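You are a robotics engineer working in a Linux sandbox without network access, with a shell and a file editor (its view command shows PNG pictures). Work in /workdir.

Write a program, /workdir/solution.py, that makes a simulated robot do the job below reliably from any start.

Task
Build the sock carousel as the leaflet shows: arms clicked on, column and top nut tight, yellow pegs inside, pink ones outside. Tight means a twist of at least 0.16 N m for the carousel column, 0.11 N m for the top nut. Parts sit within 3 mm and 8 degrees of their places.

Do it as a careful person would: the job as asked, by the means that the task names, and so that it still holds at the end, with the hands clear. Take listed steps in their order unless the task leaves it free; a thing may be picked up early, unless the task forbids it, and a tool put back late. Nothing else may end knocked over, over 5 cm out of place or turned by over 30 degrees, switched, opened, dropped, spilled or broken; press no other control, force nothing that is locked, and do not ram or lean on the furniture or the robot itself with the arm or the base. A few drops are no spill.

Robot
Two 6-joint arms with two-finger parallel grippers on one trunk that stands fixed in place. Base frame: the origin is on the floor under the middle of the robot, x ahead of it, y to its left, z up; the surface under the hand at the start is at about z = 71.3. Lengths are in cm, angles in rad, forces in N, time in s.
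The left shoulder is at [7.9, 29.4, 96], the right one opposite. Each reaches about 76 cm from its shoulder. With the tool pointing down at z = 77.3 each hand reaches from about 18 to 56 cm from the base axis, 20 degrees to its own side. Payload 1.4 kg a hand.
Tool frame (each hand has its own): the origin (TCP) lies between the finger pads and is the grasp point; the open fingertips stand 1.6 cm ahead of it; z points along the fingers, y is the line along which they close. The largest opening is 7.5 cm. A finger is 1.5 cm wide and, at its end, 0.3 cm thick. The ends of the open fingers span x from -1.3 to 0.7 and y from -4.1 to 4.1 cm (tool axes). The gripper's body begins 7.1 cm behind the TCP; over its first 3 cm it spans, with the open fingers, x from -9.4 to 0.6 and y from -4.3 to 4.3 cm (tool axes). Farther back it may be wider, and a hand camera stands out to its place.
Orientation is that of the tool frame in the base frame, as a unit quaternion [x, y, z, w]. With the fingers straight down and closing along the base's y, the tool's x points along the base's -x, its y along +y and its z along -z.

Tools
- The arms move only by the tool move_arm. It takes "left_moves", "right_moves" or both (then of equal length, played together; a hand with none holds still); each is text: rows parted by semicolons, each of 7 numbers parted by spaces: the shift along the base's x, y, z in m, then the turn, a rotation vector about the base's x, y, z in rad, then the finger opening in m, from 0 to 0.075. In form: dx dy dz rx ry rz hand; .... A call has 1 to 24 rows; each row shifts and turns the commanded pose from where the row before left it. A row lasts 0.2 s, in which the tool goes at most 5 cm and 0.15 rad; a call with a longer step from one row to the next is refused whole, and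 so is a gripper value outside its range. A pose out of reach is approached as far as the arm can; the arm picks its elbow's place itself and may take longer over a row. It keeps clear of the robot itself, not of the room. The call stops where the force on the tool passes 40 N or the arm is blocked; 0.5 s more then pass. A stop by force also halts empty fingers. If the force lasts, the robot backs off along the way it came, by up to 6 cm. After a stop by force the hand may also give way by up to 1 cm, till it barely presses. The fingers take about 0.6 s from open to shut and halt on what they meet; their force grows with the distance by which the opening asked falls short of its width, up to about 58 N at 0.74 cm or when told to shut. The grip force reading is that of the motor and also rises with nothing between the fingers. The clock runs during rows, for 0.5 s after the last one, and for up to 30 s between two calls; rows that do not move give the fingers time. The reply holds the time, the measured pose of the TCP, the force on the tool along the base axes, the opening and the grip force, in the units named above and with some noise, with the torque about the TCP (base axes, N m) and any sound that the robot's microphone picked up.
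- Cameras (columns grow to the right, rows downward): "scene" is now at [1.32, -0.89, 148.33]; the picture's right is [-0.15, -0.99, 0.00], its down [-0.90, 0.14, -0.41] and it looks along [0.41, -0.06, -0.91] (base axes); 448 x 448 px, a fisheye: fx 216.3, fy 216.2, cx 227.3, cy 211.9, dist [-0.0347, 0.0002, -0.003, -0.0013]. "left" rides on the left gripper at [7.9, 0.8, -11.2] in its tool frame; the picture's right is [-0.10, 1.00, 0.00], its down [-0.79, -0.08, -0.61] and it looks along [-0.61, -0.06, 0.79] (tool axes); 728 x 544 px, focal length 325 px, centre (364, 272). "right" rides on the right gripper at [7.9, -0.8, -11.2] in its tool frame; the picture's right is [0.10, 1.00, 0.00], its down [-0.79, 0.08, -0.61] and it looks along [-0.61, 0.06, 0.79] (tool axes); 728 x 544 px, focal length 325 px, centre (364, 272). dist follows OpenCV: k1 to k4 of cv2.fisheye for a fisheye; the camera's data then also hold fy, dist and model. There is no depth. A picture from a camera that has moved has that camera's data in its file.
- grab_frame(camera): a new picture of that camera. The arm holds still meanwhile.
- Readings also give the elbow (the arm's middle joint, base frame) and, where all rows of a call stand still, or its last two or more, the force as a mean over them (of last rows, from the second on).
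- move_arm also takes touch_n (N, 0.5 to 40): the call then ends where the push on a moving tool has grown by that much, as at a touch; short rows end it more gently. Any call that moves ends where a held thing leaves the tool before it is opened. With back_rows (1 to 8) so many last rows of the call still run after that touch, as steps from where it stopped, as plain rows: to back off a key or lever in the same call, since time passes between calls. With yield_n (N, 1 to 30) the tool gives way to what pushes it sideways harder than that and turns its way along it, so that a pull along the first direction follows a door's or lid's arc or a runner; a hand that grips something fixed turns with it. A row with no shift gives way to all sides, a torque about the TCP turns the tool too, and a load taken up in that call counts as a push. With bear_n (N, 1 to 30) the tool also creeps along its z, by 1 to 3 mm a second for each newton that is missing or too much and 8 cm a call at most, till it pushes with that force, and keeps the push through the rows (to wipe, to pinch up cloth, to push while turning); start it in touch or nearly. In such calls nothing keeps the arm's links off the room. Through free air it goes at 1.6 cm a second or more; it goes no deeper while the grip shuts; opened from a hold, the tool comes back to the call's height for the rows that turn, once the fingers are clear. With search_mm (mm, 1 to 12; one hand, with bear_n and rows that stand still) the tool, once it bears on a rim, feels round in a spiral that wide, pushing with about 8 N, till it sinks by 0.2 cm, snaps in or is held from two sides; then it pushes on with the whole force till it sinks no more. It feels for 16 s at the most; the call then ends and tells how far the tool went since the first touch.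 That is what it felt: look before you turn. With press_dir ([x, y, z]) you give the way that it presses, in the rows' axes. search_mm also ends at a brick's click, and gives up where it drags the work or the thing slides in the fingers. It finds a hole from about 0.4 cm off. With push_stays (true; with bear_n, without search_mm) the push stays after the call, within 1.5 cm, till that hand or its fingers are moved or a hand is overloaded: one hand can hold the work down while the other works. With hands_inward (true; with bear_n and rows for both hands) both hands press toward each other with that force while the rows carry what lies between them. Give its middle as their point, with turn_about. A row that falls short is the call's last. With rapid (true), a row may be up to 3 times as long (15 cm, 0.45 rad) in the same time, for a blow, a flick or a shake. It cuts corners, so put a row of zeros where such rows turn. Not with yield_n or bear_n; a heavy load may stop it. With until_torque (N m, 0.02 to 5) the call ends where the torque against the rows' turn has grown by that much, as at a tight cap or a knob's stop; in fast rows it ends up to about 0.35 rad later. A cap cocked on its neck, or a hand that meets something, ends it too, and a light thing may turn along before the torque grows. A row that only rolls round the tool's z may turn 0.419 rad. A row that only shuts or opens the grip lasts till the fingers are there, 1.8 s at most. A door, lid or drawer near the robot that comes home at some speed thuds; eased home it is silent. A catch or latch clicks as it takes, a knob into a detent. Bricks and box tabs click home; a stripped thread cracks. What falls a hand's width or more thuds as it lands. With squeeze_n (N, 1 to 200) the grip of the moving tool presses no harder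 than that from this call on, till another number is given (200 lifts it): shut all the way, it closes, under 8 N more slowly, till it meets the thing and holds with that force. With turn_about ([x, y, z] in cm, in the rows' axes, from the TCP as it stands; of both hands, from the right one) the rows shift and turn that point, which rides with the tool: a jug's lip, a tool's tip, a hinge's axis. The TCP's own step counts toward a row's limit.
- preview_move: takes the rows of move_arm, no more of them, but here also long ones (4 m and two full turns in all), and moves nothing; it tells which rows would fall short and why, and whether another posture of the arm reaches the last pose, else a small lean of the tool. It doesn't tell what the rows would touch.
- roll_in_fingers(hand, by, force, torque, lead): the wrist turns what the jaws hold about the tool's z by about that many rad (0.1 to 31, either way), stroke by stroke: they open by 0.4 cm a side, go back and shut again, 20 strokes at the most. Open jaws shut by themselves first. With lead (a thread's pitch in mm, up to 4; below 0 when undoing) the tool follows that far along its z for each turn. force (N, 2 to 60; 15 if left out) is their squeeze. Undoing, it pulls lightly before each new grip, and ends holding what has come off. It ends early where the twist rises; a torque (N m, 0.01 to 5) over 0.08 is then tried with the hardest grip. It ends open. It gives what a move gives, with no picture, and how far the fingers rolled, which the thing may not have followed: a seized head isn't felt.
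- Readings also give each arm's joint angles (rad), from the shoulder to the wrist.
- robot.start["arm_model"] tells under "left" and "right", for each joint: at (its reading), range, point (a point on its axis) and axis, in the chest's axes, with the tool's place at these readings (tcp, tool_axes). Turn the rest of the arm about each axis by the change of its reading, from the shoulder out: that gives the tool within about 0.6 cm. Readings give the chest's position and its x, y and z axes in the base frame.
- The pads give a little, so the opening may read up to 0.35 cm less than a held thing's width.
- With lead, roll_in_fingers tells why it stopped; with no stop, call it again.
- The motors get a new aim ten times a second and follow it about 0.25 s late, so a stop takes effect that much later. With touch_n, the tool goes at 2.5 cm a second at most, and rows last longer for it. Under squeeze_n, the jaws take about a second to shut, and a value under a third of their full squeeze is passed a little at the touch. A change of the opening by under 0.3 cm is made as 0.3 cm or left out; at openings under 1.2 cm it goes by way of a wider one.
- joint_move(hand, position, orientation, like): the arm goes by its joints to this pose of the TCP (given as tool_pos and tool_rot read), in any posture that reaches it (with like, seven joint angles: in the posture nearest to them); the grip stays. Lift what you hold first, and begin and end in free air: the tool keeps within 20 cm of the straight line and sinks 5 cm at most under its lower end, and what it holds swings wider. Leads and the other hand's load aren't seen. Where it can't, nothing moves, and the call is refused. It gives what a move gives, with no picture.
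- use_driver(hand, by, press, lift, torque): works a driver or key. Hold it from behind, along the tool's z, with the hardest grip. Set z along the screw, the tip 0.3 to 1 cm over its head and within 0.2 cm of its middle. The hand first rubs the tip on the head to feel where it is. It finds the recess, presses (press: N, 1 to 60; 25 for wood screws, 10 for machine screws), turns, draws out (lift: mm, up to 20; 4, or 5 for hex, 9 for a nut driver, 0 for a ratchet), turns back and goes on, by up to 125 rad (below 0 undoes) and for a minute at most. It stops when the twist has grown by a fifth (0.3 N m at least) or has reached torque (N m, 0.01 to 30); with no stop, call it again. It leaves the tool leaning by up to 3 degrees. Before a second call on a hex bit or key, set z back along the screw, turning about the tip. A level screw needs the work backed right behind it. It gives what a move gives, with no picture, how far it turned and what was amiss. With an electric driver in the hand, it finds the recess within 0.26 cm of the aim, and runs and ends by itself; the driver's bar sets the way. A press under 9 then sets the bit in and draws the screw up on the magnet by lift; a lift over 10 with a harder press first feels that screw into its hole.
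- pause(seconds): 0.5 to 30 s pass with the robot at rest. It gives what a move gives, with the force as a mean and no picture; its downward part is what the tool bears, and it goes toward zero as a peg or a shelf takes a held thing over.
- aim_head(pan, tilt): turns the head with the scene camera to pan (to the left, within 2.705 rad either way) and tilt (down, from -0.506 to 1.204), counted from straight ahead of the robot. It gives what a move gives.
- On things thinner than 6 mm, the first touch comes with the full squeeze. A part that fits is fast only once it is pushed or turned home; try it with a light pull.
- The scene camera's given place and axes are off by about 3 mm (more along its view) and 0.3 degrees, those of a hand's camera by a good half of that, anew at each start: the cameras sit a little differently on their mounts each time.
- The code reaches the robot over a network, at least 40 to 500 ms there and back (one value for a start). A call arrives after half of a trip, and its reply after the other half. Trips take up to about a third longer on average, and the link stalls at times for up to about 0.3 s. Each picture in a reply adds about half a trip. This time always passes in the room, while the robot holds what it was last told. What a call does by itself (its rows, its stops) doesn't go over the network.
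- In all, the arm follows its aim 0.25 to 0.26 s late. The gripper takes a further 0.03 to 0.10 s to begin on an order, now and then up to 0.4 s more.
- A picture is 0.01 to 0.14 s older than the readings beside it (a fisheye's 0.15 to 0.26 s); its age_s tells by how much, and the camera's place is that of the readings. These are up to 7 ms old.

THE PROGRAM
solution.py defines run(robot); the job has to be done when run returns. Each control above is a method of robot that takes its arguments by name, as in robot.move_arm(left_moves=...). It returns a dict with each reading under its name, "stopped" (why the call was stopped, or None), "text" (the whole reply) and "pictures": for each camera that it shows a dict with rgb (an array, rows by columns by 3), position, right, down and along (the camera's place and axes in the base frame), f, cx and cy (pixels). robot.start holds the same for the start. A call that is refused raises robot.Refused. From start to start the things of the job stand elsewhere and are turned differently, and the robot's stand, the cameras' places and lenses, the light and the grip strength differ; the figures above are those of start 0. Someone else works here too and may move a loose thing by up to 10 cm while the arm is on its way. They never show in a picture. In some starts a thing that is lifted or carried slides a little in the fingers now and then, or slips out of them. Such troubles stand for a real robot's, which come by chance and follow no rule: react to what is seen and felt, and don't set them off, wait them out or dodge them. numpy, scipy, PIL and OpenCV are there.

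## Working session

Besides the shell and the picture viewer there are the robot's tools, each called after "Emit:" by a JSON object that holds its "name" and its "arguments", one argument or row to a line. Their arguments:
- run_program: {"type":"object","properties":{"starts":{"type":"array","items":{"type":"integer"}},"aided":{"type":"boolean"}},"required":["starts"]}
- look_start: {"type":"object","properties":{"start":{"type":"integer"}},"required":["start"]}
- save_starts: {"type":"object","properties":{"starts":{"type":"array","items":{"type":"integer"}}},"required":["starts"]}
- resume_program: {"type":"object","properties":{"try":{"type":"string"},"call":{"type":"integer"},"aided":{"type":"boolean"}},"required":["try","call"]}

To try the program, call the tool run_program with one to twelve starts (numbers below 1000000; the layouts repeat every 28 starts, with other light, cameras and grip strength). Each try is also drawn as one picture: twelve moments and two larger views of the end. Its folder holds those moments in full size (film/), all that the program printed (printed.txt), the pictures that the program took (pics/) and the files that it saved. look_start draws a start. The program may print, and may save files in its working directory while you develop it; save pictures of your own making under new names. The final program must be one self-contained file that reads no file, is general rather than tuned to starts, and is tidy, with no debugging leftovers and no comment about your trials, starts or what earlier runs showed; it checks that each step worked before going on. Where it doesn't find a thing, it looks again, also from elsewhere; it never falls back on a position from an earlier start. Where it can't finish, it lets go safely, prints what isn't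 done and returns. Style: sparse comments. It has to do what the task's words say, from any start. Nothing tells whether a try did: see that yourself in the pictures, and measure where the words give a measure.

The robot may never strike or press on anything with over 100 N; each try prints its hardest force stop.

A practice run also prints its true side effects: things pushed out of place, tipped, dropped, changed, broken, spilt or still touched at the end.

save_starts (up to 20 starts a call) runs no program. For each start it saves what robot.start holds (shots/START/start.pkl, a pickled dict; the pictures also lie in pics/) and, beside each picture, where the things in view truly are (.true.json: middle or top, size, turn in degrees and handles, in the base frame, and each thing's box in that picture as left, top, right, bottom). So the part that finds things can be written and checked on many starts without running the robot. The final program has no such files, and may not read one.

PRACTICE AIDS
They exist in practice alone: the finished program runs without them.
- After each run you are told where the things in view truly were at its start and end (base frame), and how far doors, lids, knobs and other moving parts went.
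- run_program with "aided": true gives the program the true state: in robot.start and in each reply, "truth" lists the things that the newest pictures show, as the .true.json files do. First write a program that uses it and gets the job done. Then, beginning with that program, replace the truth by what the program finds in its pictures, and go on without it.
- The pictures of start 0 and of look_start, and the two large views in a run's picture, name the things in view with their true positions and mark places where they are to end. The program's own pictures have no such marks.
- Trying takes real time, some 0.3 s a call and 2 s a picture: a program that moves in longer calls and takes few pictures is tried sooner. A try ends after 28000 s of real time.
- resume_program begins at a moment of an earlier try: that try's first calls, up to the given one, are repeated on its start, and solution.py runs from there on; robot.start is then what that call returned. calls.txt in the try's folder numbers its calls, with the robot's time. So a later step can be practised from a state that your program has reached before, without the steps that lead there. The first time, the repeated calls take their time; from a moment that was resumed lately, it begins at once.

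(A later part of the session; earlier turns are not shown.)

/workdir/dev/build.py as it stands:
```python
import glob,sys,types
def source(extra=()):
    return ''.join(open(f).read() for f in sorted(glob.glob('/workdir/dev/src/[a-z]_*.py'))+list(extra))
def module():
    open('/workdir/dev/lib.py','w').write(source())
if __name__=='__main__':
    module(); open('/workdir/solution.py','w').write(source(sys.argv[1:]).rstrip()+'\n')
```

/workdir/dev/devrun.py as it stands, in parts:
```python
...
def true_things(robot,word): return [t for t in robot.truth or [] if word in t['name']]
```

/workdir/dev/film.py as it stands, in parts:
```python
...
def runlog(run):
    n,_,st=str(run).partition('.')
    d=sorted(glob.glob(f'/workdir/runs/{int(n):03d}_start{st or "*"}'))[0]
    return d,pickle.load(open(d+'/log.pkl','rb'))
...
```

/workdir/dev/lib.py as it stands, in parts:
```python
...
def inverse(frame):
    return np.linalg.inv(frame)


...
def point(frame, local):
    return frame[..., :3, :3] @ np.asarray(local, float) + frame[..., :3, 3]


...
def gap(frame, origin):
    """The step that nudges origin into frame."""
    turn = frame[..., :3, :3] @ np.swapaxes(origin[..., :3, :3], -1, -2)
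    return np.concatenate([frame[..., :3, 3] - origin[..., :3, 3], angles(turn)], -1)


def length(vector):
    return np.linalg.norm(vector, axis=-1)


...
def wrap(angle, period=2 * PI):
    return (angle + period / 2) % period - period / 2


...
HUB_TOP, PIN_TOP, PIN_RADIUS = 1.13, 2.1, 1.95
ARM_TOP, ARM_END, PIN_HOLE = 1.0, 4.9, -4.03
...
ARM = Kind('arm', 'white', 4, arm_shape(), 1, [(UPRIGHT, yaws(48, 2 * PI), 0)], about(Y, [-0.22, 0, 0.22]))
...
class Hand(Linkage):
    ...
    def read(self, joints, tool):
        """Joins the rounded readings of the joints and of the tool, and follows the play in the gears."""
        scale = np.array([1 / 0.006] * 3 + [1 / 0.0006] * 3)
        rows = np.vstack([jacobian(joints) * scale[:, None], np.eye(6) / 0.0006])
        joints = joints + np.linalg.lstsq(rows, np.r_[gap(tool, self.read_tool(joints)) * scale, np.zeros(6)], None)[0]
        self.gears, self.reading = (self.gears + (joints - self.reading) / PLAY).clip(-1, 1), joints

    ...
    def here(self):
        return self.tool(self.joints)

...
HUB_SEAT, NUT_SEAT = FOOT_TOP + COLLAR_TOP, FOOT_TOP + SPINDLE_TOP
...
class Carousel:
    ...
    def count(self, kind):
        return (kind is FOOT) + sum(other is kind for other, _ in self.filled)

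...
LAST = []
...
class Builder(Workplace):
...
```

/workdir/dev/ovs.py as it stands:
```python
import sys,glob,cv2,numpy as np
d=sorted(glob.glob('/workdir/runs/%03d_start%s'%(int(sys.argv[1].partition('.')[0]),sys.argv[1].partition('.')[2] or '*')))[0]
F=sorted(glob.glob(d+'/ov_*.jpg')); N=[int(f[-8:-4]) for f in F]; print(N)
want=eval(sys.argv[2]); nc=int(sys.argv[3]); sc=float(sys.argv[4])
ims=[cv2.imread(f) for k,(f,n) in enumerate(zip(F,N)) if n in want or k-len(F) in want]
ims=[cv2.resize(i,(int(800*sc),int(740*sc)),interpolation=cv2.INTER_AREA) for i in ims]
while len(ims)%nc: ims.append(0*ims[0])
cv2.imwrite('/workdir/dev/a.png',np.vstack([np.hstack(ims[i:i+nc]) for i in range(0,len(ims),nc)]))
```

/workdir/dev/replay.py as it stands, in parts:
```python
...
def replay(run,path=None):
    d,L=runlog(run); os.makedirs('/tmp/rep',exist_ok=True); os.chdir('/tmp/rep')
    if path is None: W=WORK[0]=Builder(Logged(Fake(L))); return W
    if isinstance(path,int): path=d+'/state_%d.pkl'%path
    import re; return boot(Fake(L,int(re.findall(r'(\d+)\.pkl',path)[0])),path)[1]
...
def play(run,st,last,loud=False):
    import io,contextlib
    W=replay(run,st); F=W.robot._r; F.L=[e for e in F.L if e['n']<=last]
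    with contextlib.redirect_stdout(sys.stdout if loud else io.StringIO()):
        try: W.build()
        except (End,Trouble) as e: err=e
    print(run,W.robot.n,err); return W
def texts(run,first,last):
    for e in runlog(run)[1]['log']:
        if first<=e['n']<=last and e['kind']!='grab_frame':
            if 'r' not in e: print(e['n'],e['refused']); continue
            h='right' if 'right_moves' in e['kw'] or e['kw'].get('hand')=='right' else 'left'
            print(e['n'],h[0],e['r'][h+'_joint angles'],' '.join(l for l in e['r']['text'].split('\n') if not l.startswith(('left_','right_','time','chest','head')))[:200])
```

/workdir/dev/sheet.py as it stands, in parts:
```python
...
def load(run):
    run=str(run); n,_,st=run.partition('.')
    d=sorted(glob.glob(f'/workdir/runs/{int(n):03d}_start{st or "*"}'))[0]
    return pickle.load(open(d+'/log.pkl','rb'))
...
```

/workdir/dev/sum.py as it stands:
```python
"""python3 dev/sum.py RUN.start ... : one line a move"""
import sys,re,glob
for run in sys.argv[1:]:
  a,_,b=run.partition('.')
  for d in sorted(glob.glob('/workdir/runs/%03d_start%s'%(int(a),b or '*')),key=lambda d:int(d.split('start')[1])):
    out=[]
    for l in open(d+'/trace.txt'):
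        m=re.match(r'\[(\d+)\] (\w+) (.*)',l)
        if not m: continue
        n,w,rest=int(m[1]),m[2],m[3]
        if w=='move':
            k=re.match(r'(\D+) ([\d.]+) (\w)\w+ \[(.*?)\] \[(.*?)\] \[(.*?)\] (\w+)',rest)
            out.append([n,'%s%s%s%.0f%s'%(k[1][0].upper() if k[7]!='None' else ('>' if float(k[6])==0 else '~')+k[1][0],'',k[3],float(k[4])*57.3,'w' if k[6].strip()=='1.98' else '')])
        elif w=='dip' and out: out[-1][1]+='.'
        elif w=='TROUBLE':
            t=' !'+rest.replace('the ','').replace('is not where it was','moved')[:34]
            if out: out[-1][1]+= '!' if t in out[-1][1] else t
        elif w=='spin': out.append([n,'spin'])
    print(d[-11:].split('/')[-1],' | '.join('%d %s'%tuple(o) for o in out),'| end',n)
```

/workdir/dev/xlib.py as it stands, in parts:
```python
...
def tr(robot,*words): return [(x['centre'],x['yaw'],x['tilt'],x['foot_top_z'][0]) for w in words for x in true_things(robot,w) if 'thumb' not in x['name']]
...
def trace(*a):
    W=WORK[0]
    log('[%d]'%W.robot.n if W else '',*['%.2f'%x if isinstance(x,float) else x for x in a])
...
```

View /workdir/dev/a.png

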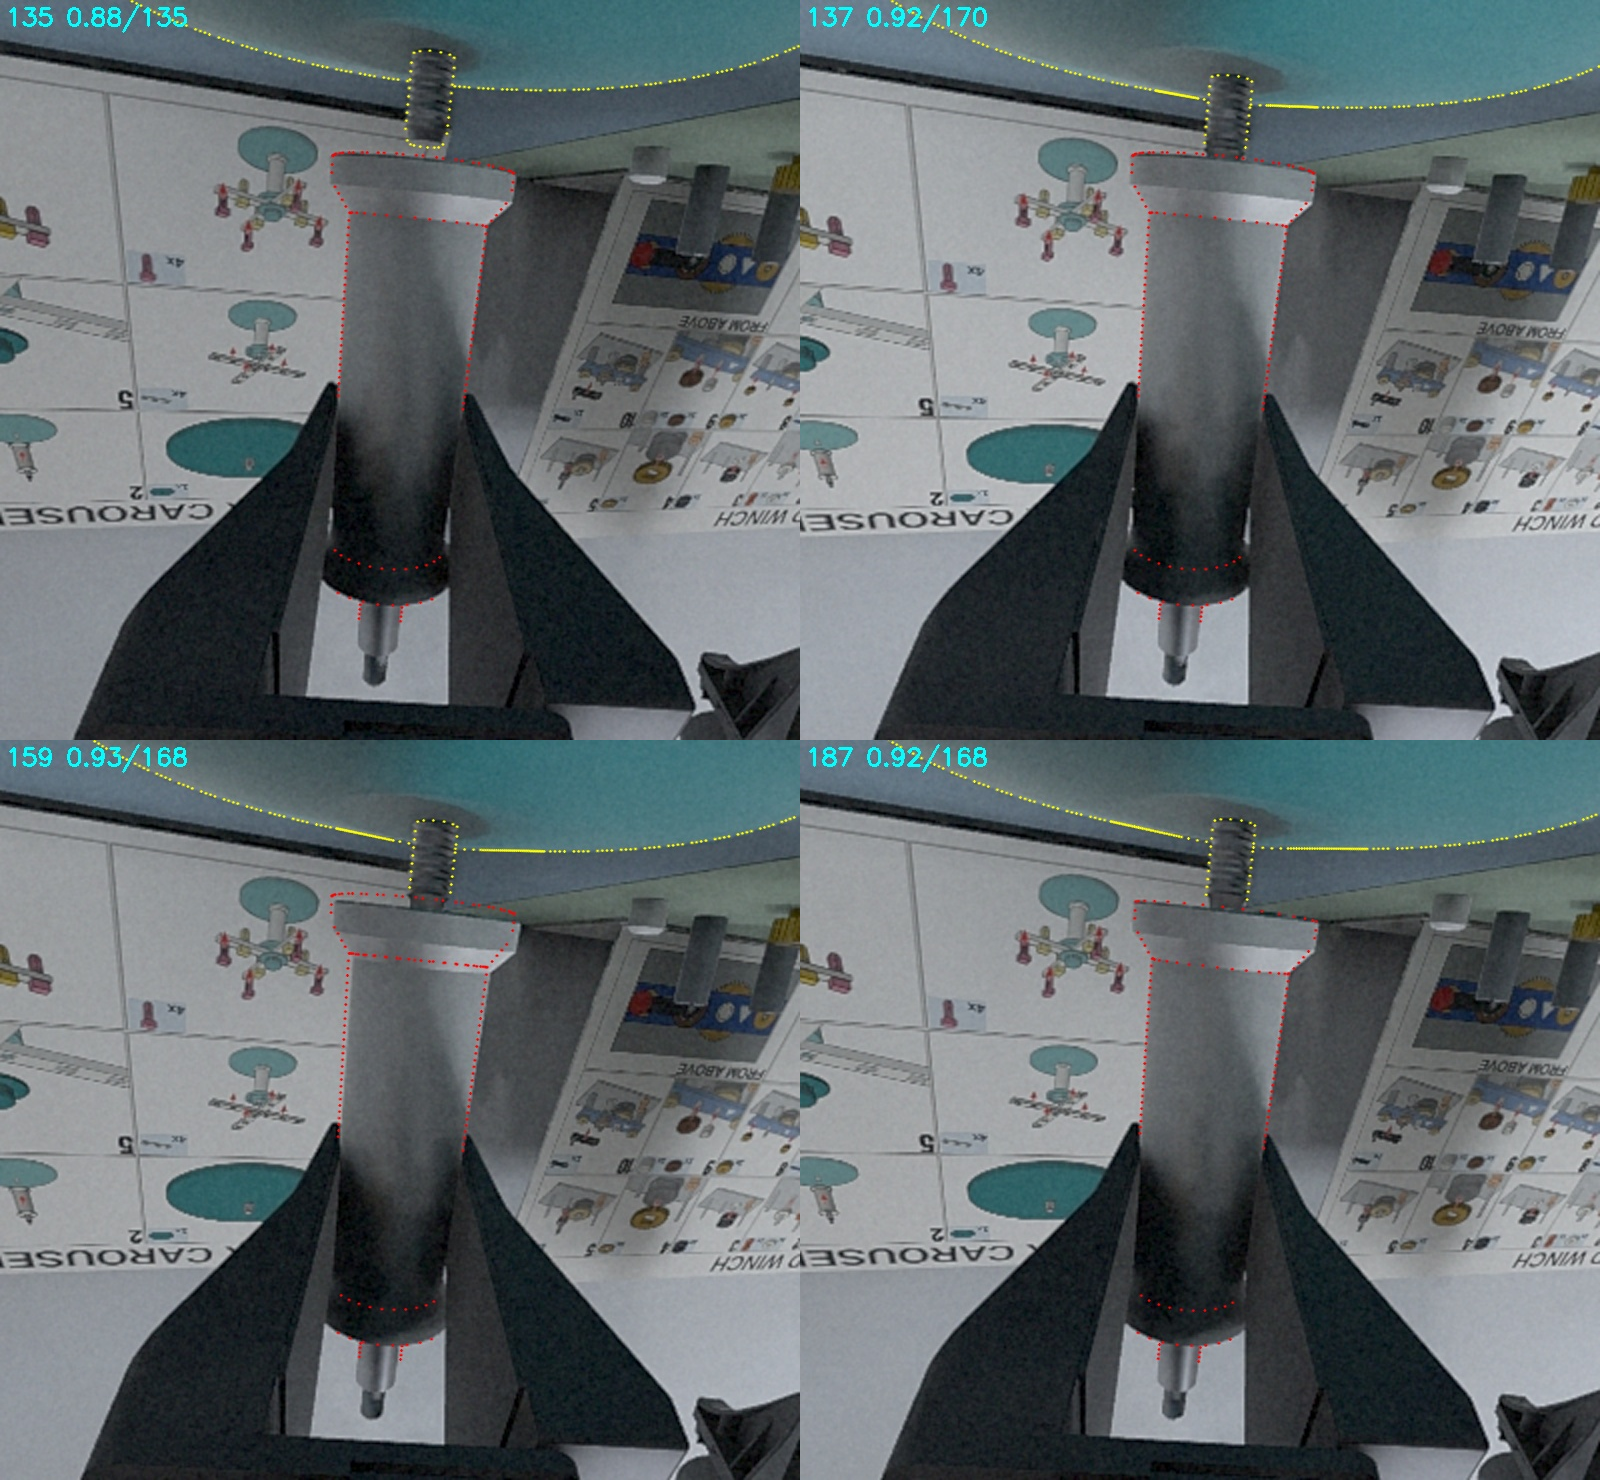

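```bash
cd /workdir && awk -F'[][]' '($2>=120 && $2<=232)' runs/059_start26/trace.txt | grep "miss\|dip" | cut -c1-120; cat > /tmp/t.py <<'E'
from replay import *
texts('59.26',128,160)
W=replay('59.26',110); h=W.hands[1]; print(h.low,h.high)
E
dev/py /tmp/t.py | cut -c1-200; python3 dev/sum.py 51 | cut -c1-110;python3 dev/sum.py 55 | cut -c1-110;python3 dev/sum.py 56 | cut -c1-110;python3 dev/sum.py 58 | cut -c1-110
```

```text
[122]    miss [ 8.71 -0.06 -0.49  0.09 -0.22 -0.  ]
[128]    miss [ 0.58 -0.15  0.9   0.14 -0.2  -0.  ]
[133]    miss [ 1.06 -0.03  0.91  0.15 -0.32  0.  ]
[135]    miss [ 0.15 -0.07  0.37  0.15 -0.12  0.  ]
[136] dip 0.07 [ 0.1 -1.   4. ] [([29.6, 15.0, 83.5], -112.0, 2, 77.5)]
[139]    miss [-3.3  -0.22 -0.69  0.12  0.14 -0.  ]
[144]    miss [ 2.88 -0.    0.93  0.18 -0.78  0.  ]
[149]    miss [ 1.37  0.3   0.46  0.21 -0.54 -0.  ]
[154]    miss [ 1.26 -0.66  0.11  0.08 -0.68  0.  ]
[157]    miss [ 0.09  0.57  0.28  0.3  -0.58 -0.  ]
[158] dip 0.10 [-0.6 -2.4  4.4] [([29.6, 15.1, 83.6], -115.0, 4, 77.5)]
[161]    miss [-1.97 -0.3   0.58 -0.03 -0.72 -0.  ]
[166]    miss [ 1.42  0.06  1.05  0.04 -1.27  0.  ]
[171]    miss [ 0.67 -0.06  0.92  0.06 -1.11 -0.  ]
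[176]    miss [ 0.97  0.83  0.72  0.09 -1.11 -0.  ]
[181]    miss [ 1.31 -0.21  0.5  -0.15 -1.05  0.  ]
[186] dip 0.02 [-1.8 -1.9  3.5] [([29.7, 15.2, 83.6], -115.0, 4, 77.5)]
[189]    miss [-2.11  0.34 -0.09  0.02 -0.69  0.  ]
[194]    miss [-0.66 -0.42  0.46 -0.02 -1.02 -0.  ]
[199]    miss [-0.61 -0.75  0.17 -0.09 -1.   -0.  ]
[204]    miss [-0.51  0.21  0.16  0.07 -0.92 -0.  ]
[205] dip 0.05 [-1.3 -3.2  4.3] [([29.6, 15.1, 83.6], -115.0, 4, 77.5)]
[208]    miss [-1.76 -0.34 -0.66 -0.04 -0.76 -0.  ]
[213]    miss [-0.1  -0.21  0.32 -0.   -1.14  0.  ]
[218]    miss [ 0.77 -0.27  0.42 -0.06 -1.13  0.  ]
[223]    miss [-1.47 -0.64 -0.29 -0.13 -0.88 -0.  ]
[228]    miss [ 0.15  0.16  0.35  0.04 -1.18 -0.  ]
[229] dip 0.03 [-1.4 -2.5  4.6] [([29.7, 15.1, 83.6], -115.0, 4, 77.5)]
[232]    miss [-1.86  0.11  0.02  0.03 -0.91 -0.  ]
129 r [1.127, 0.597, 0.0, 2.323, -1.121, 1.628, 0.03] right joints allow a turn about the tool's z of: [0.524, -1.222]
130 r [1.127, 0.597, 0.0, 2.323, -1.121, 1.628, 0.03] right joints allow a turn about the tool's z of: [0.524, -1.571]
131 r [1.127, 0.597, 0.0, 2.323, -1.122, 1.628, 0.03] right joints allow a turn about the tool's z of: [0.524, -1.571]
132 r [1.127, 0.597, 0.0, 2.323, -1.121, 1.628, 0.03] right joints allow a turn about the tool's z of: [0.524, -1.571]
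134 r [1.127, 0.597, 0.0, 2.323, -1.127, 1.628, 0.03] right joints allow a turn about the tool's z of: [0.524, -1.571]
136 r [1.127, 0.611, 0.0, 2.325, -1.134, 1.628, 0.031] right joints allow a turn about the tool's z of: [0.524, -1.047]
138 r [1.126, 0.593, 0.0, 2.323, -1.134, 1.628, 0.03] right joints allow a turn about the tool's z of: [0.524, -1.745]
140 r [1.127, 0.583, 0.0, 2.325, -1.089, 1.627, 0.03] right joints allow a turn about the tool's z of: [0.524, -1.222]
141 r [1.127, 0.583, 0.0, 2.325, -1.089, 1.628, 0.03] right joints allow a turn about the tool's z of: [0.524, -1.571]
142 r [1.126, 0.583, 0.0, 2.325, -1.091, 1.627, 0.03] right joints allow a turn about the tool's z of: [0.524, -1.571]
143 r [1.127, 0.583, 0.0, 2.325, -1.091, 1.628, 0.03] right joints allow a turn about the tool's z of: [0.524, -1.571]
145 r [1.127, 0.592, 0.0, 2.325, -1.107, 1.628, 0.028] right joints allow a turn about the tool's z of: [0.524, -1.222]
146 r [1.127, 0.592, 0.0, 2.325, -1.107, 1.628, 0.028] right joints allow a turn about the tool's z of: [0.524, -1.222]
147 r [1.127, 0.592, 0.0, 2.327, -1.115, 1.628, 0.028] right joints allow a turn about the tool's z of: [0.524, -1.222]
148 r [1.127, 0.592, 0.0, 2.327, -1.115, 1.628, 0.028] right joints allow a turn about the tool's z of: [0.524, -1.222]
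150 r [1.127, 0.592, 0.0, 2.327, -1.121, 1.628, 0.035] right joints allow a turn about the tool's z of: [0.524, -1.222]
151 r [1.127, 0.592, 0.0, 2.327, -1.121, 1.628, 0.033] right joints allow a turn about the tool's z of: [0.524, -1.222]
152 r [1.127, 0.592, 0.0, 2.327, -1.121, 1.628, 0.033] right joints allow a turn about the tool's z of: [0.524, -1.222]
153 r [1.127, 0.592, 0.0, 2.327, -1.121, 1.628, 0.033] right joints allow a turn about the tool's z of: [0.524, -1.222]
155 r [1.129, 0.597, 0.0, 2.327, -1.119, 1.628, 0.028] right joints allow a turn about the tool's z of: [0.524, -1.222]
156 r [1.129, 0.599, 0.0, 2.327, -1.131, 1.63, 0.023] right joints allow a turn about the tool's z of: [0.524, -1.222]
158 r [1.129, 0.616, 0.0, 2.327, -1.148, 1.628, 0.024] right joints allow a turn about the tool's z of: [0.524, -1.047]
160 r [1.129, 0.607, 0.0, 2.327, -1.147, 1.63, 0.023] right joints allow a turn about the tool's z of: [0.698, -1.571]
[-2.58 -1.54  0.42 -1.54 -1.54 -2.06] [3.02 2.06 3.05 1.54 1.54 2.06]
051_start0 43 ~cl90 | 67 Cl75 !column is not held properly | 83 ~cl70 | 104 Cl0 !column is not held properly |
051_start2 45 ~al10 | 64 Cl68. | 159 Hr40. | 188 Al20. | 228 Al10. | 259 Ar20. | 303 spin | 313 Al30....... | 
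051_start4 42 ~cl-75 | 62 Cl-50. | 151 Hl20. | 188 Al0.. | 239 Al-15 !arm moved | 245 Al-15 !arm moved | 247 s
051_start6 45 ~ar30 | 61 ~al10 | 80 Cl-40 !column moved | 86 Cl-50... | 194 Hl20. | 235 Ar40.. | 280 Al30. | 3
051_start8 44 ~cr-70 | 61 Cr-50. | 158 Hr30. | 180 Ar20. | 215 Ar10. | 249 Ar0. | 278 Ar20. | 316 Nr20. | 424 
051_start9 43 ~pr10 | 58 ~yr10 | 74 Cr-50. | 164 Hr20. | 189 Ar20..... | 254 Al0. | 284 Al20.... | 367 spin | 
055_start7 43 ~ar10 | 60 ~pl-15w !pink peg moved | 65 ~pl-15 !fingers do not get round pink peg | 78 ~pl-15 | 
055_start10 43 ~ar10 | 59 ~yr10 | 75 Cl-50. !carousel moved!!!!!!! | end 163
055_start11 44 ~al10 | 64 ~pr20 | 87 ~cl90 | 108 Cl60. | 203 >hr52 | 214 Hl52... | 257 Al10.. | 322 Ar-15. | 3
055_start22 43 ~al10 | 60 ~al10 | 76 ~pl20 | 94 ~cl-90 | 110 Cl-60..... | 240 Hl40. | 264 Al10. | 285 spin | 2
056_start12 45 ~pr10 | 63 Cl0. | 162 Hl20. | 193 Al10. | 229 Ar20. | 270 spin | 280 Ar30. | 311 spin | 322 Ar2
056_start15 49 ~pr20 | 74 ~yr30 | 95 ~cr130 | 116 Cl68... | 225 Hl30. | 255 Al0. | 281 Al30. | 304 ~al10 | 325
056_start19 42 ~al10 | 65 ~al30 !left arm was stopped: stopped in r | 84 ~al10 | 108 Cl75...... | 270 Hl30. | 
056_start35 43 ~al30 | 66 ~pl-15w !fingers do not get round pink peg | 84 ~pl-15w !fingers do not get round pi
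058_start0 43 ~cl102 | 66 ~cl90 | 86 Cl75. | 187 >hl52 !no hand can take hold of hub!!!!!!! | end 199
058_start12 45 ~pr10 | 65 Cl30. | 168 Hl30. | 204 Al20. | 230 Al10. | 263 spin | 270 spin | 277 spin | 284 Ar3
058_start17 43 ~yr-15 | 64 ~cr102 | 83 Cr68.. | 207 Hr20. | 244 Ar20. | 272 Ar10. | 307 ~ar30 | 329 spin | 336
058_start35 43 ~al30 | 67 ~cl-75 | 87 Cl68 !carousel moved | 117 Cl40.. | 268 Hl30. | 300 Al20. | 327 Al20. | 
```

```bash
cd /workdir && grep "skew\|square\|push \|sunk\|move arm" runs/059_start10/trace.txt | sed -n 5,45p | cut -c1-150; grep -B12 -A3 "does not click" runs/059_start0/trace.txt | cut -c1-200; grep "SKEW" runs/059_start10/trace.txt | sed 's/met.*SKEW/SKEW/' | cut -c1-40 | tr '\n' ' '
```

```text
[302] sunk 0.60 [-0.02 -0.03  0.02] [-0.09 -0.13 -0.6 ]
[318] move arm 2.85 left [0.35] [0.96] [1.8] 1 [ 28.67 -14.26  74.5 ]
[346] sunk 0.71 [-0.01  0.03  0.03] [-0.    0.08 -0.71]
[346] square [ 0.    0.    0.   -0.2   0.28  2.45] [0.  0.3 1.1]
[349] square [0.   0.   0.   0.17 0.3  3.04] [-1.  -1.6  0.5]
[352] square [0.   0.   0.   0.57 0.32 1.53] [-0.6  0.   2.1]
[355] square [0.   0.   0.   0.81 0.21 3.9 ] [-1.5 -0.6  2.9]
[359] push 6 [ 0.7  0.2 13. ] snap
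[361] skew [0.  6.8 0.  0. ]
[365] move arm 3.61 right [0.52] [1.04] [1.8] 3 [ 37.14 -47.92  74.5 ]
[403] sunk 0.72 [ 0.   -0.03  0.02] [ 0.04 -0.09 -0.72]
[403] square [0.   0.   0.   0.39 0.33 0.35] [-3.7 -2.3  0.5]
[404] push 6 [ 0.3 -1.9  9.4] 
[405] push 12 [-3.1 -4.6 13.8] snap
[407] skew [ 0.    6.8   0.   -0.62]
[411] move arm 3.72 right [0.52] [1.04] [1.8] 2 [ 39.37 -18.49  74.49]
[439] sunk 0.75 [-0.03 -0.01  0.02] [-0.03 -0.03 -0.75]
[439] square [0.   0.   0.   0.   0.2  2.41] [-0.2 -1.6  0.4]
[442] square [0.   0.   0.   0.19 0.2  2.49] [-0.3 -0.6 -0.1]
[445] square [ 0.    0.    0.    0.59 -0.18  0.63] [ 0.2 -1.4  1.8]
[446] push 6 [-0.3  2.5 11.9] 
[447] push 12 [-3.2 -2.2 16.1] snap
[449] skew [ 0.    6.8  -2.8  -0.62]
[453] move arm 49.20 left [0.52] [0.14] [0.] None [ 20.71 -10.32  74.5 ]
[465] move arm 48.89 right [0.52] [0.14] [0.] None [20.95 -8.6  74.5 ]
[496] move arm 6.06 right [0.26] [0.03] [0.] None [21.4  -6.21 74.5 ]
[503] move arm 3.19 left [0.] [0.] [1.8] 0 [23.16 -6.94 74.5 ]
[521] sunk 0.68 [-0.02  0.    0.03] [-0.06  0.08 -0.68]
[521] square [ 0.    0.    0.   -0.28 -0.36 -0.25] [-0.6 -0.6  1.4]
[522] push 6 [ 4.3 -2.2 12. ] 
[523] push 12 [-1.3  1.3 17.2] snap
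[525] skew [ 0.34  6.8  -2.8  -0.62]
[548] sunk 0.45 [-0.02 -0.03  0.02] [ 0.06  0.06 -0.45]
[673] sunk 0.55 [ 0.   -0.03  0.03] [-0.   -0.04 -0.55]
[718] sunk -0.05 [-0.03 -0.    0.03] [-0.26 -0.29  0.05]
[737] sunk 0.41 [-0.03 -0.    0.04] [-0.07 -0.07 -0.41]
[780] sunk -0.22 [-0.03  0.    0.03] [0.38 0.01 0.22]
[792] sunk 0.15 [-0.2   0.    0.18] [-0.26 -0.01 -0.15]
[836] sunk 0.52 [ 0.01 -0.03  0.02] [ 0.01  0.   -0.52]
[877] sunk 0.31 [ 0.   -0.03  0.03] [-0.08 -0.19 -0.31]
[913] sunk 0.57 [-0.03 -0.    0.03] [-0.08 -0.01 -0.57]
   [378] met 0.94/59 0.70/311 dz -0.01 spun [ 0.02 -0.03  0.07] [ 0.4 -2.1  2.3] [(2.0, 4)] SKEW seen 1.0 true 1 ERR arm lean -15 along -0.10 prior -0.08 lat 0.04
[378]    miss [-0.56 -0.32 -0.12  0.43  0.12 -0.17]
[379] dip 0.54 [-1.3  1.   4.1] [([38.5, 24.9, 86.9], 3.0, 2, 86.3)]
   [380] met 0.89/97 0.78/317 dz -0.02 spun [-0.01 -0.02  0.01] [-1.  -0.3  3.2] [(3.0, 0)] SKEW seen 0.2 true 0 ERR arm lean -15 along -0.07 prior -0.06 lat 0.08
[380] sunk 0.39 [-0.01  0.    0.04] [-0.06 -0.02 -0.39]
[380] square [ 0.    0.    0.   -0.22  0.07 -0.11] [-1.3  1.   4.1]
[381] push 6 [ 1.8  1.4 12. ] 
[382] push 12 [ 1.8  0.3 18.1] 
[383] push 17 [ 2.6 -0.1 24.9] 
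[384] push 22 [ 2.8  1.1 30.2] 
[385] push 27 [ 3.5 -0.2 34.3] 
[386] push 32 [ 4.2  0.7 34.4] 
[387] TROUBLE the arm does not click
[390]    held 0.78 38.00 [-4.48  0.03  0.72]
[392]    land 0.50 0.53 [-0.9  0.8  1.4]
[393]    land 0.20 0.21 [-0.7 -0.1  2.4]
   [331] SKEW seen -0.0 true 0 ERR arm l    [333] SKEW seen -0.1 true 0 ERR arm l    [339] SKEW seen -2.5 true -2 ERR arm     [344] SKEW seen -2.3 true -2 ERR arm     [346] SKEW seen -3.5 true -3 ERR arm     [349] SKEW seen -4.4 true -2 ERR arm     [352] SKEW seen -2.2 true -1 ERR arm     [355] SKEW seen -5.6 true 0 ERR arm l    [358] SKEW seen 5.8 true 6 ERR arm le    [361] SKEW seen 6.8 true 6 ERR arm le    [378] SKEW seen 0.2 true -1 ERR arm l    [380] SKEW seen -0.2 true -1 ERR arm     [386] SKEW seen 3.0 true 2 ERR arm le    [392] SKEW seen 0.4 true -1 ERR arm l    [398] SKEW seen 2.2 true 1 ERR arm le    [403] SKEW seen -0.6 true -2 ERR arm     [407] SKEW seen -0.6 true -2 ERR arm     [420] SKEW seen 0.3 true -1 ERR arm l    [422] SKEW seen -0.2 true -1 ERR arm     [428] SKEW seen 1.2 true 0 ERR arm le    [432] SKEW seen -0.1 true -1 ERR arm     [437] SKEW seen -2.4 true -3 ERR arm     [439] SKEW seen -3.4 true -4 ERR arm     [442] SKEW seen -3.6 true -5 ERR arm     [445] SKEW seen -0.9 true -4 ERR arm     [449] SKEW seen -2.8 true -3 ERR arm     [515] SKEW seen 0.6 true 0 ERR arm le    [517] SKEW seen -0.5 true -1 ERR arm     [519] SKEW seen 0.3 true 0 ERR arm le    [521] SKEW seen 0.4 true 0 ERR arm le    [525] SKEW seen 0.3 true 0 ERR arm le 
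```

```bash
cd /workdir && awk -F'[][]' '($2>=344 && $2<=361)||($2>=437 && $2<=449)' runs/059_start10/trace.txt | grep " met " | cut -c1-140; dev/py dev/ovs.py 59.10 "[346,349,352,355,358,445]" 3 0.8 >/dev/null
```

```text
   [344] met 0.91/69 0.70/58 dz -0.07 spun [ 0.01 -0.03  0.  ] [ 0.  -0.  19.3] [(109.0, 0)] SKEW seen -2.3 true -2 ERR arm lean 20 along -0
   [346] met 0.85/150 0.69/52 dz -0.04 spun [-0.   -0.01 -0.  ] [ 0.  -0.  20.6] [(110.0, 0)] SKEW seen -3.5 true -3 ERR arm lean 20 along -
   [349] met 0.82/136 0.76/51 dz -0.06 spun [ 0.01 -0.04  0.03] [ 0.   0.  18.5] [(106.0, 0)] SKEW seen -4.4 true -2 ERR arm lean 20 along -
   [352] met 0.89/126 0.68/54 dz -0.09 spun [-0.   -0.12  0.09] [ 0.   0.  12.5] [(101.0, 2)] SKEW seen -2.2 true -1 ERR arm lean 20 along -
   [355] met 0.89/127 0.82/49 dz -0.08 spun [-0.03 -0.12  0.08] [ 0.   0.  13.6] [(98.0, 2)] SKEW seen -5.6 true 0 ERR arm lean 20 along -0.
   [358] met 0.89/128 0.63/52 dz -0.09 spun [ 0.02 -0.09  0.07] [-0.  -0.   7.2] [(97.0, 1)] SKEW seen 5.8 true 6 ERR arm lean 20 along -0.0
   [361] met 0.83/129 0.77/51 dz -0.08 spun [ 0.05 -0.1   0.08] [0. 0. 6.] [(97.0, 1)] SKEW seen 6.8 true 6 ERR arm lean 20 along -0.08 prio
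   [437] met 0.90/105 0.90/264 dz -0.05 spun [ 0.07 -0.04  0.08] [ 0.3 -0.4  5.1] [(96.0, 0)] SKEW seen -2.4 true -3 ERR arm lean 30 along -
   [439] met 0.85/112 0.90/258 dz -0.11 spun [-0.03  0.05  0.1 ] [-0.3  0.2  6.1] [(97.0, 0)] SKEW seen -3.4 true -4 ERR arm lean 30 along 0
   [442] met 0.80/126 0.89/255 dz -0.06 spun [-0.02  0.09  0.09] [-0.2  0.2  4.8] [(96.0, 0)] SKEW seen -3.6 true -5 ERR arm lean 30 along -
   [445] met 0.85/140 0.58/259 dz -0.07 spun [ 0.09 -0.01  0.07] [ 0.9  1.2 -0.8] [(92.0, 2)] SKEW seen -0.9 true -4 ERR arm lean 30 along -
   [449] met 0.83/144 0.88/256 dz -0.18 spun [ 0.11 -0.01  0.12] [ 1.7 -0.3  1.4] [(92.0, 2)] SKEW seen -2.8 true -3 ERR arm lean 30 along -
```

View /workdir/dev/a.png

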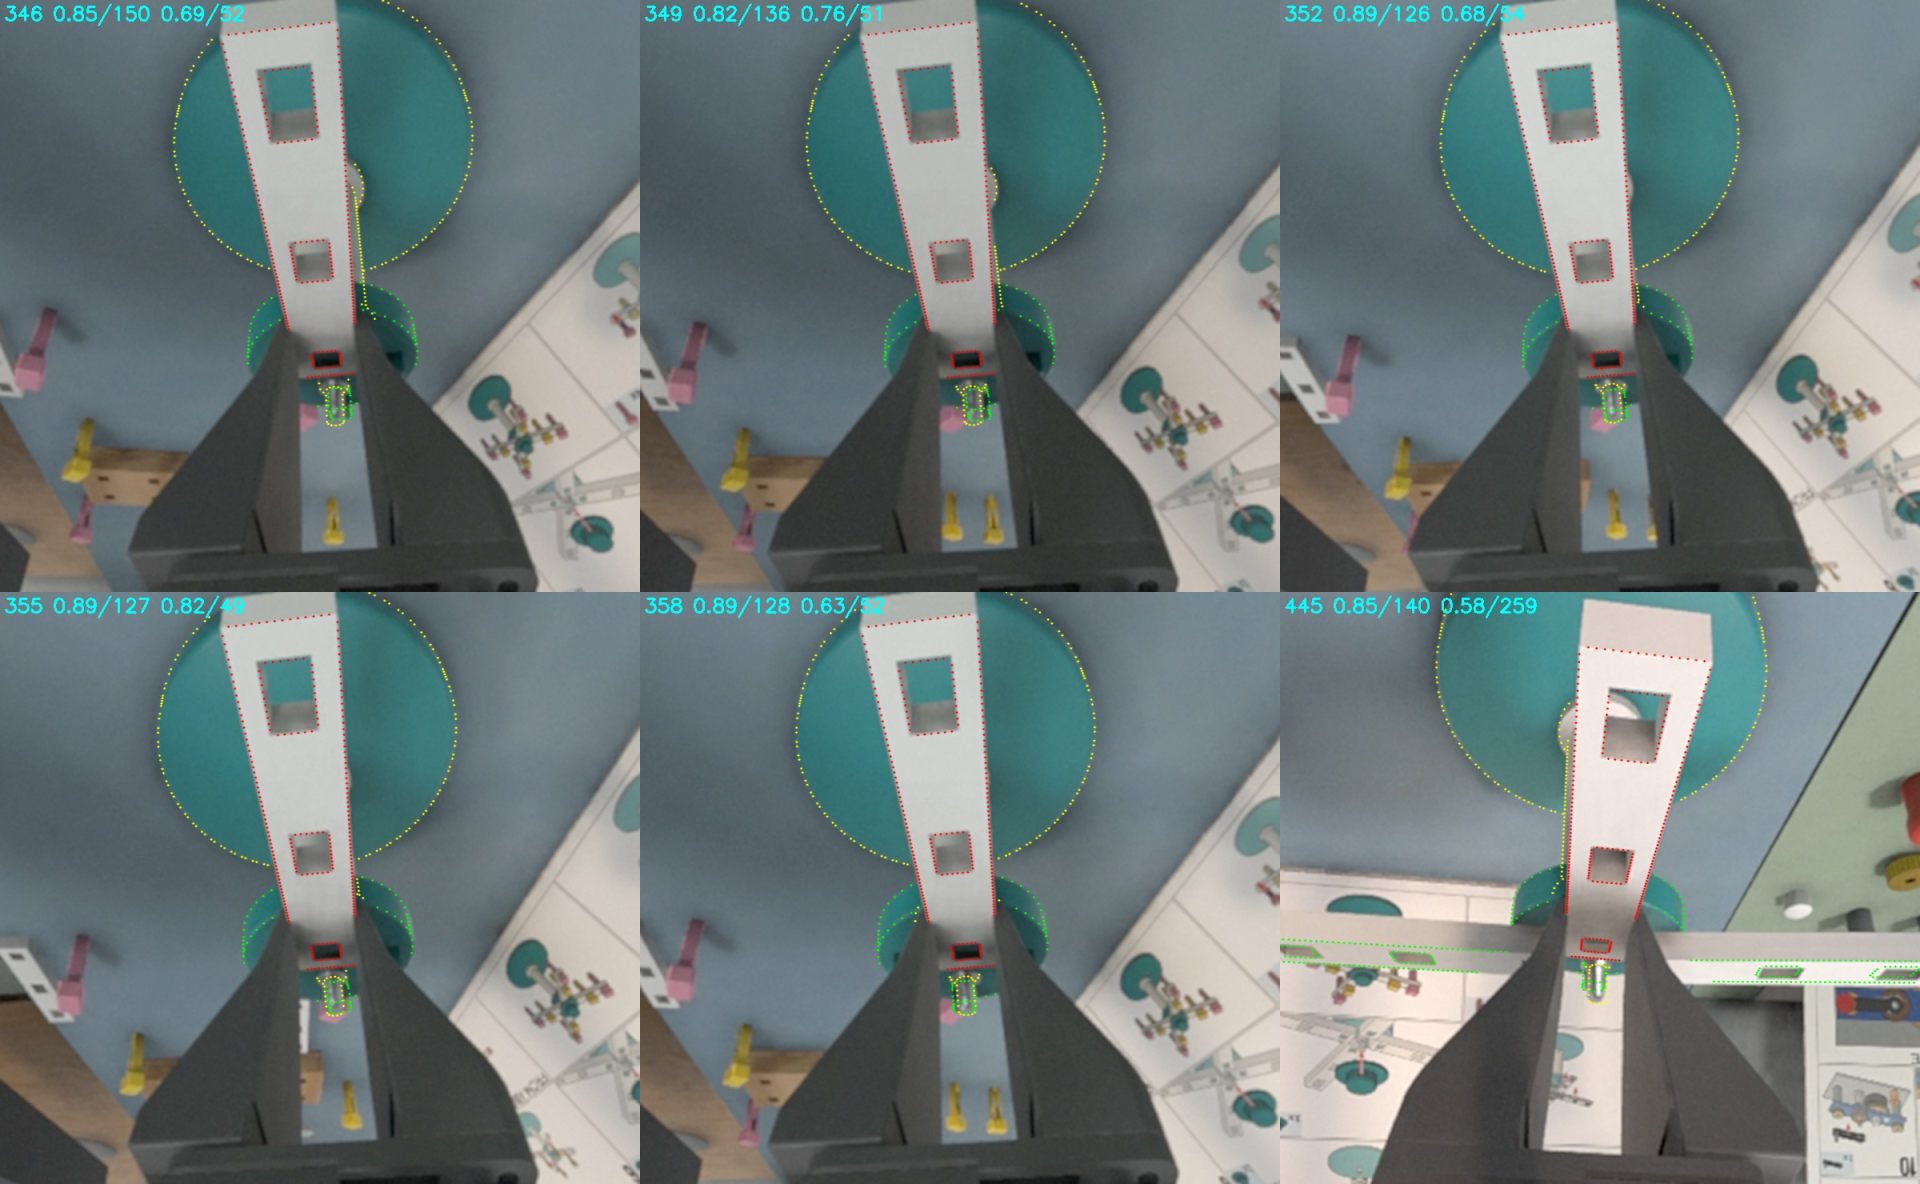

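```bash
cd /workdir && cat > /tmp/t.py <<'E'
from replay import *
import re,sys
runs=sys.argv[1:]
old=Builder.aim_load
def al(s,hand,index,turn,free=True):
    slot=old(s,hand,index,turn,free)
    if not free and hand.load.kind is ARM:
        held=hand.here@hand.load.seat
        hub=tr(hand.robot,'hub'); me=sorted(true_things(hand.robot,'carousel arm'),key=lambda x:length(np.array(x['centre'])-held[:3,3]))[:1]
        c=LAST[1].frame; 
        off=point(inverse(held),point(c,HUB_TOP*Z)); off2=point(inverse(held),point(LAST[0].frame,(HUB_SEAT+HUB_TOP)*Z))
        h=(held-slot)@[PIN_HOLE,0,0,1]
        if h[2]<0.7: out.append((hand.robot.n,s.carousel.count(ARM),'snap' in hand.heard,wrap(me[0]['yaw']-hub[0][1],90),-gap(slot,held)[5]*57.3,off[1]/PIN_RADIUS*57.3,off2[1]/PIN_RADIUS*57.3,LAST[1].met))
    return slot
Builder.aim_load=al
for run in runs:
    d=runlog(run)[0]; T=open(d+'/trace.txt').read()
    st=[(int(a),b) for a,b in re.findall(r'== state (\d+) .*?cpu=\d+ (.*)',T)]
    for (a,x),(b,y) in zip(st,st[1:]):
        if "'arm'" in y and x!=y:
            out=[]; play(run,a,b)
            for o in out: print('   ',o[:3],np.round(o[3:],1))
E
(dev/py /tmp/t.py 59.10 59.0 59.25 > /tmp/o1 &  dev/py /tmp/t.py 59.35 59.26 59.12 > /tmp/o2; wait); cat /tmp/o1 /tmp/o2 | grep "^ " | tr -s ' ' | paste - - 
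```

```text
 (346, 0, False) [-3. -3.5 -3. -3.2 0.7]	 (349, 0, False) [-2. -4.4 -0. 0. 0.8]
 (352, 0, False) [-1. -2.2 1.6 0.9 0.7]	 (355, 0, False) [ 0. -5.6 1.3 -0. 0.8]
 (358, 0, False) [6. 5.8 6.5 6.7 0.6]	 (361, 0, True) [6. 6.8 5.8 6.6 0.8]
 (403, 1, False) [-2. -0.6 -1.3 -1.1 0.9]	 (407, 1, True) [-2. -0.6 -1.8 -1.9 0.9]
 (439, 2, False) [-4. -3.4 -4.4 -2.7 0.9]	 (442, 2, False) [-5. -3.6 -3.6 -0.7 0.9]
 (445, 2, False) [-4. -0.9 -3.9 -4.5 0.6]	 (449, 2, True) [-3. -2.8 -3.3 -4.2 0.9]
 (521, 3, False) [ 0. 0.4 -2.3 -2. 0.8]	 (525, 3, True) [ 0. 0.3 -2. -1.3 0.9]
 (292, 0, False) [0. 0.9 1.8 0.5 0.7]	 (296, 0, True) [ 0. -0.1 1.4 -0.7 0.6]
 (324, 1, False) [-1. -1.1 -1.1 -2.2 0.9]	 (329, 1, True) [-1. -0.4 0.4 -0.1 0.9]
 (380, 2, False) [0. 0.2 0.7 0.7 0.8]	 (421, 2, False) [-1. -0.8 -0.2 0.2 0.8]
 (425, 2, True) [-1. -0.8 -0.8 -0.7 0.8]	 (475, 3, False) [-2. -2.7 -3.7 -2.9 1. ]
 (477, 3, False) [-3. -2.4 -2.3 -0.7 1. ]	 (479, 3, False) [-1. -1.4 -1.2 0.9 1. ]
 (483, 3, True) [-1. -1.6 -2.2 -0.1 1. ]	 (244, 0, False) [2. 2.1 0.9 1.6 0.6]
 (247, 0, False) [ 2. 1.4 0. -0.4 0.7]	 (251, 0, True) [ 2. 1.4 0.4 -0.2 0.6]
 (277, 1, False) [-1. -0.8 -2.4 -1.6 0.9]	 (281, 1, True) [-1. -1.4 -1.6 -0.6 0.9]
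 (305, 2, False) [-1. -1. -1.6 -1.5 0.9]	 (309, 2, True) [-1. -1. -0.8 -0.3 0.9]
 (354, 0, False) [ 0. -0.2 1.2 0.7 0.7]	 (357, 0, True) [ 0. -0.5 0.7 0.1 0.7]
 (400, 1, False) [ 0. -1. -0. -1.2 0.9]	 (406, 1, True) [-1. -0.6 -2.9 -0.4 0.6]
 (449, 2, False) [ 0. -1.1 -0.6 -1.8 1. ]	 (452, 2, True) [ 0. -1.2 0.1 -1.2 0.9]
 (538, 0, False) [6. 7.6 4.8 5.5 0.8]	 (541, 0, False) [ 1. 4.7 -0.3 -0.5 0.9]
 (544, 0, False) [ 0. 2.5 -1.5 -1.4 0.8]	 (547, 0, False) [ 0. 0.3 -1.3 -1. 0.8]
 (551, 0, True) [ 0. 0.5 -0.3 -0.4 0.7]	 (572, 1, False) [-3. -0. -2.2 -3.8 0.8]
 (575, 1, True) [-3. -2.9 -2.9 -4.4 0.8]	 (616, 2, False) [0. 0.9 2. 1.5 0.9]
 (620, 2, True) [1. 1. 1.1 0.9 0.9]	 (227, 0, False) [1. 0.5 0.1 1.2 0.6]
 (231, 0, True) [ 1. 0.4 -1.2 0.4 0.6]	 (250, 1, False) [-2. -2.4 -2.6 -2.3 0.8]
 (253, 1, False) [ 0. -1.3 -0.8 -0.3 0.8]	 (257, 1, True) [-1. -0.8 -1.5 -1.4 0.8]
 (291, 2, False) [ 0. -0.7 -1.6 -2.2 0.9]	 (295, 2, True) [ 0. -0.6 -1.3 -2. 0.9]
 (325, 3, False) [2. 1.6 1.7 2.5 0.9]	 (327, 3, False) [1. 1.5 1.1 1.7 0.9]
 (329, 3, False) [1. 1.5 0.7 1.3 0.9]	 (331, 3, False) [2. 1.3 0. 0.1 0.9]
 (335, 3, True) [2. 1.2 0.8 0.1 0.9]	
```

```bash
cd /workdir && cp -r dev/src dev/src059 && cat dev/src/a_geom.py | sed -n 1,106p; cat dev/sim.py; cat dev/simall
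```

```text
"""Builds the sock carousel: column, hub, four arms, top nut, yellow pegs inside, pink pegs outside.

Lengths are in cm and angles in rad. A pose is a 4 x 4 matrix in the base frame.
"""
import copy
from contextlib import suppress
from dataclasses import dataclass, field, replace
from itertools import product

import cv2
import numpy as np
from scipy.spatial.transform import Rotation

PI = np.pi
X, Y, Z = np.eye(3)
TABLE = 74.0


# ---------------------------------------------------------------- geometry

def spin(vector):
    vector = np.asarray(vector, float)
    return Rotation.from_rotvec(vector.reshape(-1, 3)).as_matrix().reshape(vector.shape[:-1] + (3, 3))


def angles(matrix):
    return Rotation.from_matrix(matrix.reshape(-1, 3, 3)).as_rotvec().reshape(matrix.shape[:-1])


def pose(at=(0, 0, 0), turn=(0, 0, 0)):
    out = np.zeros(np.broadcast_shapes(np.shape(at), np.shape(turn))[:-1] + (4, 4))
    out[..., :3, :3], out[..., :3, 3], out[..., 3, 3] = spin(turn), at, 1
    return out


def about(axis, angle):
    return pose(turn=np.multiply.outer(angle, axis))


def inverse(frame):
    return np.linalg.inv(frame)


def carry(frame, points):
    return points @ np.swapaxes(frame[..., :3, :3], -1, -2) + frame[..., None, :3, 3]


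def point(frame, local):
    return frame[..., :3, :3] @ np.asarray(local, float) + frame[..., :3, 3]


def nudge(frame, step):
    """Shifts a pose and turns it about its own origin, both along the base axes."""
    step = np.asarray(step, float)
    out = pose(frame[..., :3, 3] + step[..., :3], step[..., 3:])
    out[..., :3, :3] = out[..., :3, :3] @ frame[..., :3, :3]
    return out


def shifted(frame, shift):
    return pose(shift) @ frame


def gap(frame, origin):
    """The step that nudges origin into frame."""
    turn = frame[..., :3, :3] @ np.swapaxes(origin[..., :3, :3], -1, -2)
    return np.concatenate([frame[..., :3, 3] - origin[..., :3, 3], angles(turn)], -1)


def length(vector):
    return np.linalg.norm(vector, axis=-1)


def unit(vector):
    return vector / (length(vector)[..., None] + 1e-12)


def skew(vector):
    return np.swapaxes(np.cross(vector[..., None, :], np.eye(3)), -1, -2)


def lever(arm):
    """Takes a step about one point to the same step about the point that lies arm away."""
    out = np.tile(np.eye(6), arm.shape[:-1] + (1, 1))
    out[..., :3, 3:] = -skew(arm)
    return out


def both(rotation):
    out = np.zeros(rotation.shape[:-2] + (6, 6))
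    out[..., :3, :3] = out[..., 3:, 3:] = rotation
    return out


def heading(vector):
    return np.arctan2(vector[..., 1], vector[..., 0])


def wrap(angle, period=2 * PI):
    return (angle + period / 2) % period - period / 2


def outward(angle):
    return np.stack([np.cos(angle), np.sin(angle), np.zeros_like(angle)], -1)


"""offline planning on true layouts: python3 dev/sim.py 'starts' [v]"""
import sys,time,json,pickle; sys.path.insert(0,'/workdir/dev')
import build
exec(build.source()); np.set_printoptions(precision=1,suppress=True,linewidth=200)
def trace(*a): pass
NAMES={'weighted carousel foot':FOOT,'carousel hub':HUB,'carousel arm':ARM,'yellow sock peg':PEGS['yellow'],'pink sock peg':PEGS['pink'],'carousel column':COLUMN,'top nut':NUT,'peg block':BLOCK}
class Rob: pass
DB=pickle.load(open('/workdir/dev/truth.pkl','rb'))
def state(path):
    reg={'kind%d'%i:k for i,k in enumerate(KINDS)}; reg.update({'cls'+n:v for n,v in globals().items() if isinstance(v,type)}); reg['robot']=None; reg['none']=None
    class U(pickle.Unpickler):
        def persistent_load(s,k): return reg[k]
    return U(open(path,'rb')).load()
def world(s):
    W=state(DB[s]['state']); old=W.map.parts; W.map.parts=[]; W.doubt=0
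    p=DB[s]['scene']; W.room=W.map.room=Room(plan_view(dict(p,rgb=cv2.imdecode(p['rgb'],1))))
    for t in DB[s]['things']:
        if t['name']=='carousel leaflet': W.room.leaflet=pose([*t['centre'][:2],74],heading(W.room.leaflet[:3,0])*Z)@pose(-9.65*X)
    W.ground=Heights.ground(W.room,W.hands)
    for h in W.hands: h.aim=h.reading=W.parking(h); h.errors=USUAL_ERRORS.copy(); h.failures=[]
    for t in DB[s]['things']:
        c=np.array(t['centre'])
        if t['name']=='weighted carousel foot': W.carousel=Carousel(c); W.carousel.spun=about(Z,W.random.uniform(0,PI/2))
        elif t['name'] in NAMES:
            k=NAMES[t['name']]; rest=k.rests[0][0]; yaw=np.radians(t['yaw'])
            if k is COLUMN:
                m=[p for p in old if p.kind is COLUMN][0]; rest=UPRIGHT if t['tilt']<10 else rest; yaw=heading(m.frame[:3,2])
            f=lying_at(k,rest,yaw,c)
            if k in PEGS.values():
                if t['tilt']>20: f=pose(c)@about(Z,np.radians(LEAN_YAW))@about(X,np.radians(t['tilt']))@pose(-k.shape.middle)
                else: f=shifted(f,(t['foot_top_z'][0]-74)*Z)
            W.map.parts.append(Part(k,f,0.9,looks=3,rest=f))
    return W
LEAN_YAW=45
def picture(W,marks=(),k=6):
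    H=W.heights(); im=np.uint8(255-np.clip((H.top-74)*25+40*(H.top>74),0,255)); im=cv2.cvtColor(im,cv2.COLOR_GRAY2BGR)
    P=lambda p:(int((p[1]-H.CORNER[1])/H.STEP),int((p[0]-H.CORNER[0])/H.STEP))
    for h in W.hands:
        for r in (56,66,72): cv2.circle(im,P(h.shoulder[:2,3]),int(r/H.STEP),(200,150,150),1)
    for q in W.map.parts:
        col={'yellow':(0,200,220),'pink':(180,100,255),'teal':(140,140,0),'wood':(30,90,160),'white':(255,100,0)}[q.kind.colour]
        cv2.fillConvexPoly(im,cv2.convexHull(np.int32([P(p) for p in carry(q.frame,q.kind.shape.corners)])),col)
        if q.kind is ARM: cv2.circle(im,P(point(q.frame,[PIN_HOLE,0,0])),3,(0,0,0),-1)
    for p in marks: cv2.circle(im,P(p),22,(0,0,255),2)
    return np.ascontiguousarray(im[150:530,100:760][::-1,::-1])
if __name__=='__main__':
  ims=[]
  for s in eval(sys.argv[1]):
    t0=time.time()
    try: W=world(s)
    except Exception as e: print(s,'no world',repr(e)); continue
    C=W.carousel; out=[]; bad=[]; im0=None; marks=[]; W0=world(s)
    for kind in FITTINGS:
        n=0
        while W.loose(kind) and W.map.of(kind):
            try:
                m=(not C.count(ARM) and W.rescue()) or W.choose(kind); n+=1
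                if n>8+kind.count: raise Trouble('loops')
            except Trouble as e:
                ps=list(W.map.of(kind)); bad.append((kind.name,str(e)[:20],[(p.middle[:2],int(min(length((p.middle-h.shoulder[:3,3])[:2]) for h in W.hands))) for p in ps])); marks+=[p.middle for p in ps]
                W.map.parts=[p for p in W.map.parts if p not in ps]; break
            if m.spin: out.append('s%.0f'%(m.spin*57.3)); C.spun=about(Z,m.spin)@C.spun
            out.append('%s%s%s%.0f:%.1f'%(kind.name[0].upper() if (m.index is not None) else '~>'[int(m.grip.widths[0]==0)]+m.part.kind.name[0],m.hand.name[0],'*' if m.grip.costs[0]-0.5*m.grip.leans[0]**2>0.1 else '',m.grip.leans[0]*57.3,m.cost))
            if not m.grip.widths[0]:
                r=(m.part.middle-m.hand.shoulder[:3,3])[:2]; out[-1]+='[d%.0f roll%.0f way%.0f@%.0f yaw%.0f]'%(length(r),np.degrees(m.hand.joints_for(m.source@m.grip.frames[0])[5]),length(m.way),np.degrees(wrap(heading(m.way)-heading(r))),np.degrees(wrap(heading(m.part.frame[:3,0])-heading(r))))
            if (m.index is not None): W.map.parts.remove(m.part); C.filled.append((kind,m.index)); C.update()
            else: m.part.frame=m.target if m.grip.widths[0] else shifted(m.part.frame,m.way)
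        while W.loose(kind): C.filled.append((kind,[i for i in range(4) if (kind,i) not in C.filled][0])); C.update()
    print(s,'%.0fs'%(time.time()-t0),' '.join(out),'\n     BAD %s'%bad if bad else '',flush=True)
    im=picture(W0,marks); cv2.putText(im,str(s),(5,25),0,0.9,(0,0,255),2); ims.append(im)
  while len(ims)%3: ims.append(0*ims[0])
  cv2.imwrite('/workdir/dev/%s.png'%(sys.argv[2] if len(sys.argv)>2 else 'a'),np.vstack([np.hstack(ims[i:i+3]) for i in range(0,len(ims),3)]))
#!/bin/bash
cd /workdir; A=${1:-"list(range(28))"}
(timeout 570 python3 dev/sim.py "$A[::2]" a > /tmp/s1.txt 2>&1 &  timeout 570 python3 dev/sim.py "$A[1::2]" b > /tmp/s2.txt 2>&1; wait); cat /tmp/s1.txt /tmp/s2.txt | cut -c1-${2:-330}
```

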